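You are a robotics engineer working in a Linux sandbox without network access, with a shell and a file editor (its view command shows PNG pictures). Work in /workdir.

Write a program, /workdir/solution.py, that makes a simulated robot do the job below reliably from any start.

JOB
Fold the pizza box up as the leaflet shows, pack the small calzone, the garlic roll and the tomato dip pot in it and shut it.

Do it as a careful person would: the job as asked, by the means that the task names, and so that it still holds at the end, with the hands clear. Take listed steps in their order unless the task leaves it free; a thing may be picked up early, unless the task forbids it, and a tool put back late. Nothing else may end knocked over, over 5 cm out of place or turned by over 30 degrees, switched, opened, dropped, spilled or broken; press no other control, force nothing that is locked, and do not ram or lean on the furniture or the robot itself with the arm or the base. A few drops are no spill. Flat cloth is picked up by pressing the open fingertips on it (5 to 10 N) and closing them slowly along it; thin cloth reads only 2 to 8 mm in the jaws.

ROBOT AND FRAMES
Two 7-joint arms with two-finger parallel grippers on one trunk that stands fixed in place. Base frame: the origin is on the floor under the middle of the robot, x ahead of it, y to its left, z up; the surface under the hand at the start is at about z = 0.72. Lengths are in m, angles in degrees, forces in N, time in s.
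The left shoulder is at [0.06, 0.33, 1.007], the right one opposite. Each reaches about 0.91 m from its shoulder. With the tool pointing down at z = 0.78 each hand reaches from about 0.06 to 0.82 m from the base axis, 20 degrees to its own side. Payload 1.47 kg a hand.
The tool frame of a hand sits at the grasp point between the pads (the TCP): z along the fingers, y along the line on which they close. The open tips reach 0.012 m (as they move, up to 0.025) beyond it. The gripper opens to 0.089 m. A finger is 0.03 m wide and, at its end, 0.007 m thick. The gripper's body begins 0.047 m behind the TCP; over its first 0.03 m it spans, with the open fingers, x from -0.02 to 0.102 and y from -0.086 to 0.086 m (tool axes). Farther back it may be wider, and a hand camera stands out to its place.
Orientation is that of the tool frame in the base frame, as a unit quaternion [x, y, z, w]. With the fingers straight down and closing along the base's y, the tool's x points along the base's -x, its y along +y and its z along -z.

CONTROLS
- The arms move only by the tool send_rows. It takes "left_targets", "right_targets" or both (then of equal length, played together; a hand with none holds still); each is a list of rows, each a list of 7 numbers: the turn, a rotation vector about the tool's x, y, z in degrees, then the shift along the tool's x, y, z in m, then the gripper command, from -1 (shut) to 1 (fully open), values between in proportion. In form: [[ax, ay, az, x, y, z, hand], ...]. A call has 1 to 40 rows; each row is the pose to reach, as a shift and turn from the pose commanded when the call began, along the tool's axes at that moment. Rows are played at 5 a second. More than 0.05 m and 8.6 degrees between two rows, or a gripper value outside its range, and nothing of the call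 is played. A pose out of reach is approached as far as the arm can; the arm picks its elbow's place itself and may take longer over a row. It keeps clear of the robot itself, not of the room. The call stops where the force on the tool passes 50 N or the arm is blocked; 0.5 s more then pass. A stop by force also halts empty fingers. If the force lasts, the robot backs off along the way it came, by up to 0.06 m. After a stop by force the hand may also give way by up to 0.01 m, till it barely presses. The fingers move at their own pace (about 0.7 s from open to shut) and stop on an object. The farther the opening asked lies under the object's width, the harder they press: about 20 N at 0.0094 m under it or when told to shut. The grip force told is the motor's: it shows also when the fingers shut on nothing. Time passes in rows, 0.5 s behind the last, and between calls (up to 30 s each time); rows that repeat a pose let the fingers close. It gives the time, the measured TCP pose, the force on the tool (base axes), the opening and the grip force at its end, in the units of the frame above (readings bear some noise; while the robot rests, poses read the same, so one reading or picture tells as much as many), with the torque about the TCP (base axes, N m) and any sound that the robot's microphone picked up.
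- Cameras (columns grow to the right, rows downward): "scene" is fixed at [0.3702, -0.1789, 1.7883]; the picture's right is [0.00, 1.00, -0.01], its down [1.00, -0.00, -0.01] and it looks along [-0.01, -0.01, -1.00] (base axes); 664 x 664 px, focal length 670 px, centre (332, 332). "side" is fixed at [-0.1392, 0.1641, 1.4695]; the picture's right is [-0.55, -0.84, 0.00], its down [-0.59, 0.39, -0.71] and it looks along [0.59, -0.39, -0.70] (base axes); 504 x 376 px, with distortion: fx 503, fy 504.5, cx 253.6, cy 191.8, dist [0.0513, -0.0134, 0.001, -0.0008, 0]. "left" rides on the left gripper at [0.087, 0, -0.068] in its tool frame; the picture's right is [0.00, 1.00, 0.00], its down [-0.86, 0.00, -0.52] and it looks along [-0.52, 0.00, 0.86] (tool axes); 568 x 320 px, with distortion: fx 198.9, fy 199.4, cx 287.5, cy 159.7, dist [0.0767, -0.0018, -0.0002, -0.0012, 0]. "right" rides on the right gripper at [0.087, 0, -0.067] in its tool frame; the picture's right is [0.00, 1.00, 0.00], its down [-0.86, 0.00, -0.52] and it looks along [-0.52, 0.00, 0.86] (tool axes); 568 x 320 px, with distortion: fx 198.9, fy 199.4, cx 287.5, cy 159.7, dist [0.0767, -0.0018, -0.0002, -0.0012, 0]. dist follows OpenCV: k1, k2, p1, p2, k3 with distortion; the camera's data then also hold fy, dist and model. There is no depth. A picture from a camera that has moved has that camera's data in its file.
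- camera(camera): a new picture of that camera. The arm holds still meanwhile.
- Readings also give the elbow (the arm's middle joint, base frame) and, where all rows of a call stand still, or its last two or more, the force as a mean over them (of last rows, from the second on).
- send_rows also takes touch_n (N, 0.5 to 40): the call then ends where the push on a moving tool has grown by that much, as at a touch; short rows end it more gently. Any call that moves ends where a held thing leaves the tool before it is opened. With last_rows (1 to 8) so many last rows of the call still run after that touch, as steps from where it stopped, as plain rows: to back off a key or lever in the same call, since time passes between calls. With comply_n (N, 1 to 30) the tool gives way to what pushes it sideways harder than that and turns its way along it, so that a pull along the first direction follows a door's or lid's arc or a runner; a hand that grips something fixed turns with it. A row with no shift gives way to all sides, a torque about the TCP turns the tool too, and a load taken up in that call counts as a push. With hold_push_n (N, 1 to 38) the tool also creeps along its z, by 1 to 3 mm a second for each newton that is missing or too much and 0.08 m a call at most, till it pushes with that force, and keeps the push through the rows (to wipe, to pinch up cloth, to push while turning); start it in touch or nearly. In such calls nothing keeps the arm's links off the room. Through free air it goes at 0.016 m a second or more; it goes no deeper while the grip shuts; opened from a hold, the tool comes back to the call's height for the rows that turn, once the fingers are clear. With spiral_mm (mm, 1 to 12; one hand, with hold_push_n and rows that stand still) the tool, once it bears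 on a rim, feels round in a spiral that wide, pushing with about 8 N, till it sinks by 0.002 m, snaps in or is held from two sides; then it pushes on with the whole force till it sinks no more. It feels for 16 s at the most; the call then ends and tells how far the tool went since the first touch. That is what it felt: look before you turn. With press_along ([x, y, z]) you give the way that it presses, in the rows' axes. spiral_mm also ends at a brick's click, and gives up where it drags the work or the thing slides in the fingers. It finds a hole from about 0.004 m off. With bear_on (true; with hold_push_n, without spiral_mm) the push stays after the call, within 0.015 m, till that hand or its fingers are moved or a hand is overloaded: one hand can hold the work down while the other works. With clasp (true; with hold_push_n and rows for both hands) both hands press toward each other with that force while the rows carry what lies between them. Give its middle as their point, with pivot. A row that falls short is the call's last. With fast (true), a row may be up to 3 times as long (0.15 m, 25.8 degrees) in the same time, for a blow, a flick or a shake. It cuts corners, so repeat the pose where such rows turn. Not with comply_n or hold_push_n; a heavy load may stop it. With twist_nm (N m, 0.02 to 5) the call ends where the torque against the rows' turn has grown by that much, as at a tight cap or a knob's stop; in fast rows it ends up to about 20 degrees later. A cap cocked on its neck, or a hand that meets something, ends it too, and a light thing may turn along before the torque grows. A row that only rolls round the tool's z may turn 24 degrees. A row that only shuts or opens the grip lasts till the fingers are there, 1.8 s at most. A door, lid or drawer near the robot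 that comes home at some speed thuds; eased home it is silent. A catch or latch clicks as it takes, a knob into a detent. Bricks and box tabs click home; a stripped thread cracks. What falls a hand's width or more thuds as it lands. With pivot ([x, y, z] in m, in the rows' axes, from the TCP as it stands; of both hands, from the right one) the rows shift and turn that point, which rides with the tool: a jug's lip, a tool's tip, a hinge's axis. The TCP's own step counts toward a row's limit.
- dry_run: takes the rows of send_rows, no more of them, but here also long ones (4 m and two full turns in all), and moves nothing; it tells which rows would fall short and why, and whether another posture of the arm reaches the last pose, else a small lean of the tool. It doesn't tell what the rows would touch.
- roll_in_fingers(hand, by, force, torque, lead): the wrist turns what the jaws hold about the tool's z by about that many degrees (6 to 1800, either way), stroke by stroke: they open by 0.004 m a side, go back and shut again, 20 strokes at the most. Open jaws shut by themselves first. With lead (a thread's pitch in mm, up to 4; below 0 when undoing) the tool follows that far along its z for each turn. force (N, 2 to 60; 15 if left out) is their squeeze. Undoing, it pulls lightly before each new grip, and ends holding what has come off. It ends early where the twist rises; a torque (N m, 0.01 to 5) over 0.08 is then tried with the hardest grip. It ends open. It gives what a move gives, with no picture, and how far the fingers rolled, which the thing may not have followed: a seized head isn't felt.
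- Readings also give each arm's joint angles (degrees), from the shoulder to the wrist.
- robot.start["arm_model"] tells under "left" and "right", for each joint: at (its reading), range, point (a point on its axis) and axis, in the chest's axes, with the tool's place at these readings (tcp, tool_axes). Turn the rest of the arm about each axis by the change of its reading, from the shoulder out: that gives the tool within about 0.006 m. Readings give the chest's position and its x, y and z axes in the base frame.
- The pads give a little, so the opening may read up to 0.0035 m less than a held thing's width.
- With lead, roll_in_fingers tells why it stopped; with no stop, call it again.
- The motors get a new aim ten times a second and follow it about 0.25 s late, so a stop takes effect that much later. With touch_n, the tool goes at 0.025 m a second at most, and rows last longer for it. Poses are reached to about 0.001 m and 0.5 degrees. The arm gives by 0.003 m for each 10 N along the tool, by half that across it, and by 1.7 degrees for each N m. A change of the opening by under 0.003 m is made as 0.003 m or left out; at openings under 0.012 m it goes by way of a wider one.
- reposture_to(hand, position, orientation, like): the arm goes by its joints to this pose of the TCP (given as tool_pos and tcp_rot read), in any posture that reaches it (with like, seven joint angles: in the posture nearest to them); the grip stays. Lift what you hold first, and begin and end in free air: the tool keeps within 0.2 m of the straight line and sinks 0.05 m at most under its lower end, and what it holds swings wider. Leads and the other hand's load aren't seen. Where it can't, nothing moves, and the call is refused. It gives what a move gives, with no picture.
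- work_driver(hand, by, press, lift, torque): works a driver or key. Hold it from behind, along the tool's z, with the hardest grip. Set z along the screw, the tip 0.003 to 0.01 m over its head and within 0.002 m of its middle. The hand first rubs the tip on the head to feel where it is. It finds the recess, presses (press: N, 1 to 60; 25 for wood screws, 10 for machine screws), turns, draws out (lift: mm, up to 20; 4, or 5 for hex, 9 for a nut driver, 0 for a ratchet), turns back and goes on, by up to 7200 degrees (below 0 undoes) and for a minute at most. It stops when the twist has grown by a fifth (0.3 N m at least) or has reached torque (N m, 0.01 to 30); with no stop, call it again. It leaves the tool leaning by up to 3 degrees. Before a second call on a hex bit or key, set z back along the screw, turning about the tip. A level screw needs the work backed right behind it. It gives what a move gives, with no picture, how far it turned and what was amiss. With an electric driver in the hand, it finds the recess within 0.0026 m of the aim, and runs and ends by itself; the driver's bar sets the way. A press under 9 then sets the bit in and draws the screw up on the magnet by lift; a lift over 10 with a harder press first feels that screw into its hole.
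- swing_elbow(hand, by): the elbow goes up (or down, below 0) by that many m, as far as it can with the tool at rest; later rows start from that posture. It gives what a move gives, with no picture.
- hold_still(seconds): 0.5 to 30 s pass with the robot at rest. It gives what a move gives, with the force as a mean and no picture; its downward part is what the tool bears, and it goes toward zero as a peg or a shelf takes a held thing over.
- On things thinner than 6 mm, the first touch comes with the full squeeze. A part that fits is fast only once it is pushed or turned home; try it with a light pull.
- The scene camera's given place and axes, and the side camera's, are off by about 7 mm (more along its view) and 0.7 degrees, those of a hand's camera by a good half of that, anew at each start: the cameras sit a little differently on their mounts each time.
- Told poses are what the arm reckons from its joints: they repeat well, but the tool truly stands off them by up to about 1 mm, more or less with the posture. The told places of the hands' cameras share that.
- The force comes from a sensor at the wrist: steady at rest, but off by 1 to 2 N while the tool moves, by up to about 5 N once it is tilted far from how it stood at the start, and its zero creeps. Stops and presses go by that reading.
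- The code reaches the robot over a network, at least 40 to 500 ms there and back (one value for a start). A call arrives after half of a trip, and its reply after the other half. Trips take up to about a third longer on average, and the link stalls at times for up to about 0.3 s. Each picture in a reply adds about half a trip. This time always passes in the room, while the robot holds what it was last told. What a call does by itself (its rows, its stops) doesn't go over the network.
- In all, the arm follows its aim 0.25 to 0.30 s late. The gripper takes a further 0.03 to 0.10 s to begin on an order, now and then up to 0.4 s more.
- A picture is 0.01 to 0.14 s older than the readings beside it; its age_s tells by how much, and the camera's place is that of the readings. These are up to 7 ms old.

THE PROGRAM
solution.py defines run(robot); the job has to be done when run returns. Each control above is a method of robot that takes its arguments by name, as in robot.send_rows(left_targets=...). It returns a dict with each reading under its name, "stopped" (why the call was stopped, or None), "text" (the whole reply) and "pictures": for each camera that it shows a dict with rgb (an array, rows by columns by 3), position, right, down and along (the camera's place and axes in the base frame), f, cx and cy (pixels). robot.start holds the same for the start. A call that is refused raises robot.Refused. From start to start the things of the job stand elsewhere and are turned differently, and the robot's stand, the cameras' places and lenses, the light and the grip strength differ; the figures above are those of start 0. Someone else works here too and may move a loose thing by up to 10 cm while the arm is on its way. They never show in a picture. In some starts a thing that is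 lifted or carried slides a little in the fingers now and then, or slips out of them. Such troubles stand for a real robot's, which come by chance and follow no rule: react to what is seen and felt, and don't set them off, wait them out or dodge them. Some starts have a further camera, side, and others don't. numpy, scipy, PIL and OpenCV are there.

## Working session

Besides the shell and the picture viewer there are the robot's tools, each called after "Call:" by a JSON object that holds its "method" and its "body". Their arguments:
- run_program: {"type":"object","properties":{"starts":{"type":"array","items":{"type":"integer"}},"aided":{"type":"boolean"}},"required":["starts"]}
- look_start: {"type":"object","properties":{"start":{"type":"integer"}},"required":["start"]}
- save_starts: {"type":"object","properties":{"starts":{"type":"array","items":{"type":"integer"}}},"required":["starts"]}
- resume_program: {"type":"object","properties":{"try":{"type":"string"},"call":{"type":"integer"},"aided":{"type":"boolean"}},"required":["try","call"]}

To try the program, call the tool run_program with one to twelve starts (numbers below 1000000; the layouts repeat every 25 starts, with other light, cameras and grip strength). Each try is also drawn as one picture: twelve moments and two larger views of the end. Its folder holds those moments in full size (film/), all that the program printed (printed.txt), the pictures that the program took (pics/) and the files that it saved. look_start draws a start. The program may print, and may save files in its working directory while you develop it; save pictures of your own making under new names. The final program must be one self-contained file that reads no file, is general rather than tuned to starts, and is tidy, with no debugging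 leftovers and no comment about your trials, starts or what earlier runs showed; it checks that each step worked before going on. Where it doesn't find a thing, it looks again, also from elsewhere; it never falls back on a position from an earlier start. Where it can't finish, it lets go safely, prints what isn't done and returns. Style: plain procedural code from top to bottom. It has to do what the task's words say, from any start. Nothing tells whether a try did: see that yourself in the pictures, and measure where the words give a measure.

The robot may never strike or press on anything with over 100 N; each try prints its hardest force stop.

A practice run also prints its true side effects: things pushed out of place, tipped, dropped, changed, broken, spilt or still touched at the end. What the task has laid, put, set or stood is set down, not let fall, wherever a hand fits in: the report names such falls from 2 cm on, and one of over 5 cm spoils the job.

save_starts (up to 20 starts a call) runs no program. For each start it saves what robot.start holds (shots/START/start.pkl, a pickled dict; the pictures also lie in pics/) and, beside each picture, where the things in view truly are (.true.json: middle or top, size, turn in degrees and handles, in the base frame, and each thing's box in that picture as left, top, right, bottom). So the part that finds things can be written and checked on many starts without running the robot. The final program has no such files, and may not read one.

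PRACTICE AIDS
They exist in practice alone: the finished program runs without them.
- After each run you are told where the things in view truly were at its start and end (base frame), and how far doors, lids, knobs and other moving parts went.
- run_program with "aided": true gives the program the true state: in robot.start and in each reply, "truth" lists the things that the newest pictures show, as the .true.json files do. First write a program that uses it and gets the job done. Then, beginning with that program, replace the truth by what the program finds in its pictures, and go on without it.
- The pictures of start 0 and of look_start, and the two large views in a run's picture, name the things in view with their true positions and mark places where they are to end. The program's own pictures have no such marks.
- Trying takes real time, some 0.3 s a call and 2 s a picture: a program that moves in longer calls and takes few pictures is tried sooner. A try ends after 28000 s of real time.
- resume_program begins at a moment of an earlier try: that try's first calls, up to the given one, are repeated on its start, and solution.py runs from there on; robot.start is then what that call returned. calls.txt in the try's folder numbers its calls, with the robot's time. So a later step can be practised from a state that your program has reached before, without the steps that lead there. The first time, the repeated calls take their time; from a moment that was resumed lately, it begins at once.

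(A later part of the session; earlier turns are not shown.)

Call:
{"method": "resume_program", "body": {"try": "052_start0", "call": 551, "aided": true}}

```text
start 0: the program ran to its end; ended at 1386 s after 426 calls; force stops 1, the hardest at 50 N; side effects: calzone was dropped, not set down; small calzone was let fall 6 cm into its place; picture: runs/056_start0/film.png
truly, at the start (base frame, m): pizza box middle [0.404, -0.229, 0.721], turned 166.0 degrees; small calzone middle [0.524, 0.097, 0.748], turned -84.0 degrees; pizza box inside top [0.404, -0.231, 0.723], turned 166.0 degrees; garlic roll middle [0.405, 0.086, 0.748], turned 96.0 degrees; tomato dip pot middle [0.323, 0.078, 0.748], turned -84.0 degrees; pizza box left side middle [0.526, -0.26, 0.721], turned to 0.0 degrees (shut 90.0, open 0.0); serving board middle [0.44, 0.089, 0.726], turned -84.0 degrees; box leaflet middle [0.797, -0.219, 0.853], turned -76.0 degrees; pizza box left back ear middle [0.494, -0.387, 0.721], turned to 0.0 degrees (shut 90.0, open 0.0); pizza box left front ear middle [0.559, -0.132, 0.721], turned to -0.0 degrees (shut 90.0, open 0.0); pizza box inner wall middle [0.45, -0.05, 0.721], turned to 0.0 degrees (shut 90.0, open 0.0); pizza box back wall middle [0.372, -0.356, 0.721], turned to 0.0 degrees (shut 90.0, open 0.0); pizza box wall top middle [0.444, -0.076, 0.721], turned to -0.0 degrees (shut 90.0, open 0.0); pizza box front wall middle [0.437, -0.103, 0.721], turned to -0.0 degrees (shut 90.0, open 0.0); pizza box right front ear middle [0.316, -0.07, 0.721], turned to -0.0 degrees (shut 90.0, open 0.0); pizza box left lid wing middle [0.453, -0.51, 0.721], turned to 0.0 degrees (shut 90.0, open 0.0)
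truly, at the end (base frame, m): pizza box middle [0.438, -0.189, 0.721], turned -180.0 degrees; small calzone middle [0.457, -0.13, 0.737], turned 94.0 degrees; pizza box inside top [0.438, -0.19, 0.723], turned -180.0 degrees; garlic roll middle [0.405, 0.086, 0.748], turned 96.0 degrees; tomato dip pot middle [0.323, 0.078, 0.748], turned -84.0 degrees; pizza box lid flap middle [0.439, -0.514, 0.864], turned to 59.9 degrees (shut 90.0, open 0.0); pizza box wall top middle [0.438, -0.085, 0.77], turned to 85.9 degrees (shut 90.0, open 0.0); serving board middle [0.44, 0.089, 0.726], turned -84.0 degrees; pizza box front wall middle [0.438, -0.082, 0.746], turned to 89.4 degrees (shut 90.0, open 0.0); pizza box left front ear middle [0.51, -0.085, 0.746], turned to 89.6 degrees (shut 90.0, open 0.0); pizza box inner wall middle [0.438, -0.089, 0.746], turned to 93.2 degrees (shut 90.0, open 0.0); pizza box left lid wing middle [0.534, -0.419, 0.813], turned to 94.1 degrees (shut 90.0, open 0.0); pizza box lid middle [0.439, -0.425, 0.795], turned to -1.9 degrees (shut 90.0, open 0.0); pizza box right front ear middle [0.366, -0.085, 0.746], turned to 89.6 degrees (shut 90.0, open 0.0); pizza box right lid wing middle [0.344, -0.419, 0.813], turned to 98.7 degrees (shut 90.0, open 0.0); pizza box left side middle [0.54, -0.188, 0.746], turned to 89.9 degrees (shut 90.0, open 0.0)
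truly, parts that move: pizza box left side turns from 90 (shut) to 0 (open) degrees: 0 at the start, 0 to 158.3 on the way, 89.9 at the end; pizza box left back ear turns from 90 (shut) to 0 (open) degrees: 0 at the start, -70.5 to 151.5 on the way, 88.5 at the end; pizza box left front ear turns from 90 (shut) to 0 (open) degrees: -0 at the start, -70.6 to 149.4 on the way, 89.6 at the end; pizza box inner wall turns from 90 (shut) to 0 (open) degrees: 0 at the start, 0 to 109.7 on the way, 93.2 at the end; pizza box back wall turns from 90 (shut) to 0 (open) degrees: 0 at the start, -0.2 to 90.5 on the way, 30.9 at the end; pizza box wall top turns from 90 (shut) to 0 (open) degrees: -0 at the start, -0 to 97.9 on the way, 85.9 at the end; pizza box front wall turns from 90 (shut) to 0 (open) degrees: -0 at the start, -0 to 90.6 on the way, 89.4 at the end; pizza box right front ear turns from 90 (shut) to 0 (open) degrees: -0 at the start, -72.4 to 150.2 on the way, 89.6 at the end
591 Starting the step again: drop calzone 0.125 -> [  3. 128.  28.] yaw -88.0 tilt 77
599 free calzone [0.005 0.13 ]
646 Starting the step again: the calzone is not in the fingers
655 free calzone [0.004 0.17 ]
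671 free calzone [0.004 0.211]
674 Starting the step again: a move was cut short: stopped in row 9 (left hand): the force on the tool passed its limit at 50 N (the readings are from after the stop); the commanded pose is now the measured one
715 Starting the step again: drop calzone 0.11 -> [ -6. 158.  14.] yaw 83.0 tilt 173
746 Starting the step again: drop calzone 0.1 -> [ 9. 62. 31.] yaw -94.0 tilt 72
754 free calzone [0.005 0.063]
787 Starting the step again: drop calzone 0.09 -> [-2. 55. 17.] yaw 99.0 tilt 161
795 free calzone [-0.007  0.059]
806 free calzone [-0.008  0.053]
817 free calzone [-0.005  0.057]
828 free calzone [-0.008  0.052]
839 free calzone [-0.008  0.05 ]
850 free calzone [-0.006  0.054]
861 free calzone [-0.007  0.054]
872 free calzone [-0.008  0.055]
883 free calzone [-0.008  0.047]
894 free calzone [-0.008  0.053]
905 free calzone [-0.009  0.047]
916 free calzone [-0.009  0.053]
949 Starting the step again: drop calzone 0.075 -> [23. 65. 17.] yaw 94.0 tilt 173
957 free calzone [0.019 0.065]
968 free calzone [0.019 0.063]
971 Stopped: the calzone could not be packed. Not done: pack the food
```

```bash
cd /workdir; ls; wc -l src/*.py
```

```text
dev
pics
runs
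shots
solution.py
src
start0
   12 src/mk.py
  236 src/p1_core.py
   77 src/p2_model.py
  222 src/p3_vis.py
   85 src/p4_look.py
  445 src/p5_fold.py
  230 src/p6_food.py
   64 src/p7_shut.py
   64 src/p8_run.py
  105 src/zdev.py
 1540 total
```

```bash
cd /workdir/src; cat p1_core.py p6_food.py
```

```text
"""Folds the flat pizza box, packs the calzone, the garlic roll and the dip pot, and shuts the box."""
import re

import cv2
import numpy as np
from scipy.spatial.transform import Rotation as Rot

TABLE_Z = 0.72
TABLE_LENGTH = 1.0
CARD = 0.003
SHOULDER = {"left": np.array([0.06, 0.33]), "right": np.array([0.06, -0.33])}
SHOULDER_Z = 1.007
SIDE = {"left": 1, "right": -1}
OTHER = {"left": "right", "right": "left"}
FULL_OPEN = 0.0888
HALF_FINGER = 0.015
UP = np.array([0.0, 0.0, 1.0])

# The robot, its last reply, each hand's commanded pose, and all that is known of the box and the room.
S = {}


class Trouble(Exception):
    pass


# ---------------------------------------------------------------- frames and poses


def turn(axis, degrees):
    return Rot.from_rotvec(np.asarray(axis, float) * degrees, degrees=True)


def flat(degrees):
    a = np.radians(degrees)
    return np.array([np.cos(a), np.sin(a), 0.0])


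def heading_of(v):
    return np.degrees(np.arctan2(v[1], v[0]))


def wrap(degrees):
    return (degrees + 180) % 360 - 180


def unit(v):
    return v / np.linalg.norm(v, axis=-1, keepdims=True)


def box_turn(box=None):
    """A box's place is (x, y, turn). Its X runs toward the far side wall and its Y toward the front wall."""
    return turn(UP, (S["box"] if box is None else box)[2])


def to_base(point, box=None):
    box = S["box"] if box is None else box
    return np.array([box[0], box[1], TABLE_Z]) + box_turn(box).apply(point)


def to_box(point):
    return box_turn().inv().apply(np.asarray(point) - [S["box"][0], S["box"][1], TABLE_Z])


def tip_length(opening):
    """How far the fingertips reach beyond the TCP."""
    return np.sqrt(0.0533 ** 2 - (opening / 2 - 0.0097) ** 2) - 0.0283


def hand_turn(heading, lean=0.0, toward=0.0):
    """Fingers down, the camera's side toward `heading`, the wrist leaning toward `toward`."""
    return turn(flat(toward + 90), lean) * turn(UP, heading) * turn([1, 0, 0], 180)


def tip_pose(point, rot, opening, x=0.0, y=0.0, box=None):
    """The pose that puts the point (x, y) of the fingertips' plane at a point of the box frame."""
    rot = box_turn(box) * rot
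    return to_base(point, box) - rot.apply([x, y, tip_length(opening)]), rot, opening


def shifted(hand, by, opening=None):
    """The hand's commanded pose, shifted along the box's axes."""
    pos, rot, now = S[hand]
    return pos + box_turn().apply(by), rot, now if opening is None else opening


def carried(hand, box, by=0.0):
    """The hand's commanded pose, taken along with the box to another place."""
    pos, rot, opening = S[hand]
    return to_base(to_box(pos) + by, box), turn(UP, box[2] - S["box"][2]) * rot, opening


def measured(hand):
    reply = S["reply"]
    return np.array(reply[hand + "_tool_pos"]), Rot.from_quat(reply[hand + "_tcp_rot"])


def tip_place(hand):
    pos, rot = measured(hand)
    return to_box(pos + rot.apply([0, 0, tip_length(S["reply"][hand + "_width"])]))


def force(hand):
    return box_turn().inv().apply(S["reply"][hand + "_ft_force"])


# ---------------------------------------------------------------- moving the arms


def note(reply):
    S["reply"] = reply
    S["clicks"] += " ".join(re.findall("heard:.*", reply["text"])).count("click")
    return reply


def sync(hand, stopped=False):
    """Takes the measured pose as the commanded one."""
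    pos, rot = measured(hand)
    _, aim, opening = S[hand]
    S[hand] = pos, rot if stopped or (aim.inv() * rot).magnitude() > 0.012 else aim, opening


def rows_through(hand, poses, step):
    pos, rot, _ = S[hand]
    rows = []
    for pose in poses:
        spin = (rot.inv() * pose[1]).as_rotvec(degrees=True)
        count = int(max(np.linalg.norm(pose[0] - pos) / step, np.linalg.norm(spin) / 8) + 0.999) or 1
        for share in np.arange(1, count + 1) / count:
            rows.append((pos + (pose[0] - pos) * share, rot * turn(spin, share), pose[2]))
        pos, rot, _ = pose
    return rows


def move_hands(ways, step=0.04, **options):
    """Leads hands through lists of (position, turn, opening), `step` a row. Tells whether a touch ended the move."""
    rows = {hand: rows_through(hand, poses, step) for hand, poses in ways.items()}
    count = max(len(r) for r in rows.values())
    first = 0
    while first < count:
        targets, last = {}, {}
        for hand, r in rows.items():
            pos, rot, _ = S[hand]
            part = [r[min(i, len(r) - 1)] for i in range(first, min(first + 40, count))]
            targets[hand + "_targets"] = [
                [*(rot.inv() * q).as_rotvec(degrees=True).tolist(), *rot.inv().apply(p - pos).tolist(),
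                 float(np.clip(2 * w / FULL_OPEN - 1, -1, 1))] for p, q, w in part]
            last[hand] = part[-1]
        reply = note(S["robot"].send_rows(**targets, **options))
        S.update(last)
        why = reply["stopped"]
        if "out of reach" in reply["text"] and max(np.linalg.norm(measured(h)[0] - S[h][0]) for h in rows) > 0.005:
            why = why or "out of reach"
        if not why:
            first += 40
            continue
        for hand in SIDE:
            if hand in rows or "limit" in why:
                sync(hand, stopped=hand in rows)
        if "left the tool" in why and not S["carrying"]:
            first += max(int(re.search(r"row (\d+)", why).group(1)) - 2, 1)
        elif "touch_n" in options and not re.search("limit|reach|left the tool", why):
            return True
        else:
            raise Trouble("a move was cut short: " + why)
    return False


def move(hand, poses, step=0.04, **options):
    return move_hands({hand: poses}, step, **options)


def dwell(seconds):
    note(S["robot"].hold_still(seconds=seconds))


def rise(hand, height):
    """Goes straight up, as far as the arm reaches."""
    lack = TABLE_Z + height - S[hand][0][2]
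    try:
        if lack > 0.005:
            move(hand, [shifted(hand, UP * lack)], 0.03)
    except Trouble as trouble:
        if "reach" not in str(trouble):
            raise
    sync(hand)


def wrist_roll(hand, pos, rot):
    """The camera's heading, counted from the line that runs from the shoulder to the hand."""
    return wrap(heading_of(rot.apply([1, 0, 0])) - heading_of(pos[:2] - SHOULDER[hand]))


def travel(hand, pose, height=0.16):
    """Up, across and down to a pose, turning the way that the wrist allows."""
    rise(hand, height)
    pos, rot, _ = S[hand]
    goal = np.append(pose[0][:2], max(pose[0][2], TABLE_Z + height))
    h0, h1 = (heading_of(r.apply([1, 0, 0])) for r in (rot, pose[1]))
    rolled = wrist_roll(hand, goal, pose[1]) - wrist_roll(hand, pos, rot)
    spin = rolled + wrap(h1 - h0 - rolled)
    rest = (rot.inv() * turn(UP, -spin) * pose[1]).as_rotvec(degrees=True)
    count = int(max(np.linalg.norm(goal - pos) / 0.045, (abs(spin) + np.linalg.norm(rest)) / 8)) + 1
    way = [(pos + (goal - pos) * s, turn(UP, spin * s) * rot * turn(rest, s), pose[2])
           for s in np.arange(1, count + 1) / count]
    move(hand, way + [pose], 0.046)
    sync(hand)


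def reposture(hand, pos, rot):
    """Goes to a pose with the elbow straight above the line from the shoulder to the hand."""
    bearing = heading_of(pos[:2] - SHOULDER[hand])
    like = [-SIDE[hand] * bearing, -10, 0, 110, 0, 70, SIDE[hand] * wrist_roll(hand, pos, rot)]
    note(S["robot"].reposture_to(hand=hand, position=pos.tolist(), orientation=rot.as_quat().tolist(),
                                 like=[float(a) for a in like]))
    S[hand] = (*measured(hand), S[hand][2])


def elbow_up(hand):
    """Brings an elbow that has swung to the side back over the arm, away from the wall."""
    if abs(S["reply"][hand + "_joint angles"][2]) > 20:
        note(S["robot"].swing_elbow(hand=hand, by=0.3))
    if abs(S["reply"][hand + "_joint angles"][2]) > 35:
        reposture(hand, *S[hand][:2])


def press_to(hand, wanted, rest):
    """Leans on what the hand touches until it pushes with the force wanted (box axes)."""
    arm = tip_place(hand) - to_box([*SHOULDER[hand], SHOULDER_Z])
    give = max(0.0011 * arm[:2] @ arm[:2], 0.0002)
    for _ in range(12):
        lack = np.asarray(wanted) + force(hand) - rest
        if np.abs(lack).max() < 2:
            break
        by = give * lack - (give - 0.0002) * unit(arm) * (unit(arm) @ lack)  # the arm is stiff along its length
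        move(hand, [shifted(hand, by / max(1, np.linalg.norm(by) / 0.008))] * 2)


# ---------------------------------------------------------------- the food

FOODS = ("calzone", "garlic roll", "dip pot")
CALZONE_LENGTH = 0.114
FOOD_WIDTH = 0.054
FOOD_HEIGHT = 0.032
BOARD_HEIGHT = 0.012
CARRY_HEIGHT = 0.07
CELL = 0.002


def food_colour(view, grid, name):
    """Where a view shows the baked food's gold or the pot's white lid (0 to 1)."""
    slope = slopes(view, grid)
    rgb, (shade, brightness) = sample(view, slope), view["light"]
    if name == "dip pot":
        white = likeness(view, rgb)[..., WHITE] * (rgb[..., 1] > 1.15 * brightness)
        return cv2.morphologyEx(white.astype(np.float32), cv2.MORPH_CLOSE, np.ones((5, 5), np.uint8))
    over_red, over_blue = np.moveaxis(tint(rgb) - shade, -1, 0)
    gold = np.clip((over_blue - 0.33) / 0.07, 0, 1) * (over_red > -0.45) * (rgb[..., 1] > 0.6 * brightness)
    return gold.astype(np.float32)


def food_outline(name, yaw, grown=0.0):
    """A disc, or the calzone's half moon, on a patch of cells."""
    x, y = np.meshgrid(*[np.arange(-40, 41) * CELL] * 2, indexing="ij")
    if name != "calzone":
        return np.hypot(x, y) < FOOD_WIDTH / 2 + grown
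    c, s, _ = flat(yaw)
    along, across = c * x + s * y, c * y - s * x + FOOD_WIDTH / 2
    return (np.hypot(along / (CALZONE_LENGTH / 2 + grown), across / (FOOD_WIDTH + grown)) < 1) & (across > -grown)


def other_foods(name):
    """The middles of discs, each as wide as a food, that cover the other foods."""
    return [place[:2] + flat(place[2])[:2] * along for other, place in S["food"].items() if other != name
            for along in ((-0.03, -0.015, 0, 0.015, 0.03) if other == "calzone" else [0])]


def spot_food(view, name, around, reach, support):
    """The best match for a food within `reach` of a point: (score, x, y, turn)."""
    xs, ys = (middle + np.arange(-reach - 0.08, reach + 0.08, CELL) for middle in around)
    grid = table_grid(xs, ys, support + FOOD_HEIGHT * (1 if name == "dip pot" else 0.45))
    colour = food_colour(view, grid, name)
    for point in other_foods(name):
        colour[np.linalg.norm(grid[..., :2] - point, axis=-1) < FOOD_WIDTH / 2] = 0
    on_table = np.outer(xs > S["edge"], ys < S["wall"] + TABLE_LENGTH)[40:-40, 40:-40]
    best = -1.0, 0, 0, 0
    for yaw in range(0, 360, 4) if name == "calzone" else [0]:
        inside, ring = food_outline(name, yaw), food_outline(name, yaw, 0.011) & ~food_outline(name, yaw, 0.003)
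        scores = cv2.matchTemplate(colour, (inside / inside.sum() - 1.3 * ring / ring.sum()).astype(np.float32),
                                   cv2.TM_CCORR)
        scores = cv2.GaussianBlur(scores, (0, 0), 1) * on_table
        i, j = np.unravel_index(scores.argmax(), scores.shape)
        best = max(best, (float(scores[i, j]), xs[i + 40], ys[j + 40], yaw))
    return best


def box_place(place):
    return to_box([*place[:2], 0])[:2]


def in_box(place, margin=0.0):
    return np.abs(box_place(place)).max() < 0.103 + margin


def support_under(view, place):
    """The height of what a food stands on: the box's floor, the table or the serving board."""
    if in_box(place):
        return CARD
    ring = np.array([[[*place[:2], TABLE_Z] + flat(a) * r for a in range(0, 360, 10)] for r in (0.036, 0.042)])
    return 0.0 if likeness(view, sample(view, slopes(view, ring)))[..., TABLE].mean() > 0.6 else BOARD_HEIGHT


def look_down_at(place, height=0.17):
    """Takes a picture with the left hand's camera from nearly straight above a place."""
    travel("left", (np.array([place[0] - 0.035, place[1], TABLE_Z + height]), hand_turn(0), FULL_OPEN))
    if height > 0.2:
        elbow_up("left")
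    return look("left")[0]


def find_food(name):
    """Finds a food from above, wherever it is, and notes its (x, y, turn, height of its support).
    Tells whether it shows its whole outline, as it does when it lies flat."""
    places = [S["box"][:2] + by for by in ([0.05, 0.25], [0.2, 0.2], [-0.08, 0.22], [0.05, 0.36], [0, 0.03])]
    if name in S["food"]:
        places.insert(0, S["food"][name][:2])
    best = 0.25, None
    for place in places:
        rough = spot_food(look_down_at(place, 0.28), name, place, 0.2, BOARD_HEIGHT)
        if rough[0] > 0.2:
            view = look_down_at(rough[1:3])
            support = support_under(view, spot_food(view, name, rough[1:3], 0.11, BOARD_HEIGHT)[1:3])
            score, *found = spot_food(view, name, rough[1:3], 0.11, support)
            if score > 0.62:
                S["food"][name] = np.array([*found, support])
                return True
            if score > best[0] and name in S["food"] and in_box(found, 0.06):
                best = score, np.array([*found, support])
    if best[1] is None:
        raise Trouble(f"the {name} was not found")
    S["food"][name] = best[1]
    return False


def choose_grip(name):
    """The heading and the opening that leave the fingers room beside the box's walls and the other foods."""
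    place, yaw = S["food"][name][:2], S["food"][name][2]
    walls = [to_base(flat(a) * 0.103 / np.abs(flat(a)).max())[:2] for a in range(0, 360, 2)]
    def room(heading, opening):
        fingers = np.array([place + flat(heading + 90)[:2] * side * out + flat(heading)[:2] * along
                            for side in (-1, 1) for out in (0.03, opening / 2 + 0.007)
                            for along in (-HALF_FINGER, 0, HALF_FINGER)])
        return min(np.linalg.norm(fingers - point, axis=1).min() - gap
                   for points, gap in ((walls, 0.014), (other_foods(name), 0.028)) for point in points)
    for opening in (FULL_OPEN, 0.078, 0.068):
        heading = max([wrap(2 * yaw) / 2] if name == "calzone" else range(-90, 90, 10),
                      key=lambda heading: min(room(heading, opening), 0.025) - 0.00005 * abs(heading))
        if room(heading, opening) > 0:
            return heading, opening
    return None


def free_food(name):
    """Gains room round a food: draws the box away from it, or else slides it along by its top."""
    place = S["food"][name][:2]
    x, y = box_place(place)
    if in_box(place, 0.07) and not in_box(place):
        away = [0, -np.sign(y), 0] if abs(y) > abs(x) else [-np.sign(x), 0, 0]
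        drag_tray(box_turn().apply(away) * 0.04, -0.072 * np.sign(x))
        return
    nearest = min(other_foods(name), key=lambda point: np.linalg.norm(point - place))
    way = unit(np.append(S["box"][:2] - place if in_box(place) else place - nearest, 0))
    top = np.array([*place, TABLE_Z + tip_length(0)]) - way * 0.005
    travel("left", (top + UP * 0.075, hand_turn(0), 0.0), 0.12)
    if move("left", [(top + UP * 0.015, hand_turn(0), 0.0)], 0.002, touch_n=1.5):
        move("left", [(S["left"][0] + way * 0.035, hand_turn(0), 0.0)], 0.002, hold_push_n=3)
    sync("left")


def food_pose(place, z, heading, opening):
    """Once the jaws are at the food's width, their tips are at height z."""
    return np.array([*place[:2], TABLE_Z + z + tip_length(FOOD_WIDTH)]), hand_turn(heading), opening


def grip_gently():
    """Tries ever narrower openings until the food is held with a few newtons."""
    for opening in np.arange(FOOD_WIDTH + 0.003, FOOD_WIDTH - 0.016, -0.0007):
        move("left", [shifted("left", np.zeros(3), width) for width in (opening + 0.004, opening, opening)])
        if S["reply"]["left_finger_force"] > 3.3:
            return True
    return False


def pick_up(name, heading, opening):
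    place = S["food"][name]
    travel("left", food_pose(place, CARRY_HEIGHT, heading, opening), 0.12)
    score, *found = spot_food(look("left")[0], name, place[:2], 0.11, place[3])
    if score > 0.45 and np.linalg.norm(found[:2] - place[:2]) > 0.018:
        raise Trouble(f"the {name} has moved")
    if move("left", [food_pose(place, place[3] + 0.003, heading, opening)], 0.005, touch_n=4):
        if S["left"][0][2] > food_pose(place, place[3] + 0.014, heading, opening)[0][2]:
            S["hemmed in"] = name
            raise Trouble(f"a finger met something beside the {name}")
        move("left", [shifted("left", UP * 0.002)])
    if not grip_gently():
        raise Trouble(f"the {name} is not in the fingers")
    S["carrying"] = True
    move("left", [food_pose(place, CARRY_HEIGHT, heading, S["left"][2])], 0.008)


def carry_to(name, spot):
    """Carries the food over its spot. There the fingers are to lie across the calzone, or along a diagonal."""
    for _ in range(2):
        locate()
        heading = S["box"][2] - 45 * np.sign(spot[0])
        move("left", [food_pose(to_base([*spot, 0]), CARRY_HEIGHT, heading, S["left"][2])], 0.015)
    if S["reply"]["left_finger_force"] < 1:
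        raise Trouble(f"the {name} has slipped out")


def set_down(z):
    """Lowers the food until it stands, then opens the fingers."""
    move("left", [shifted("left", UP * (z - tip_place("left")[2]))], 0.003, touch_n=3)
    S["carrying"] = False
    move("left", [shifted("left", np.zeros(3), FOOD_WIDTH + 0.012)] * 3)
    move("left", [shifted("left", UP * 0.05)], 0.01)


def release_food():
    """Sets down whatever the left fingers still hold, and opens them."""
    if S["carrying"] and S["reply"]["left_finger_force"] > 1:
        set_down(0.002)
    S["carrying"] = False
    if S["left"][2] > FOOD_WIDTH / 2:
        move("left", [shifted("left", np.zeros(3), max(S["left"][2], FOOD_WIDTH + 0.012))] * 2)


def pack(name, spot):
    """The step has worked when the food has been set down and is then seen at its spot."""
    put = False
    for _ in range(10):
        try:
            lies_flat = find_food(name)
            locate()
            if put and lies_flat and np.linalg.norm(box_place(S["food"][name]) - spot) < 0.014:
                return
            put, grip = False, choose_grip(name)
            if S.pop("hemmed in", None) == name or not (lies_flat and grip):
                free_food(name)
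                continue
            pick_up(name, *grip)
            carry_to(name, spot)
            set_down(CARD + 0.002)
            put, S["food"][name][:2] = True, S["left"][0][:2]
        except Trouble as trouble:
            print("Starting the step again:", trouble)
            release_food()
    raise Trouble(f"the {name} could not be packed")


def pack_food():
    for name in FOODS:
        find_food(name)
    side = 1 if S["food"]["garlic roll"][0] > S["food"]["dip pot"][0] else -1
    for name, spot in zip(FOODS, ((0, -0.042), (0.039 * side, 0.039), (-0.039 * side, 0.039))):
        pack(name, spot)
```

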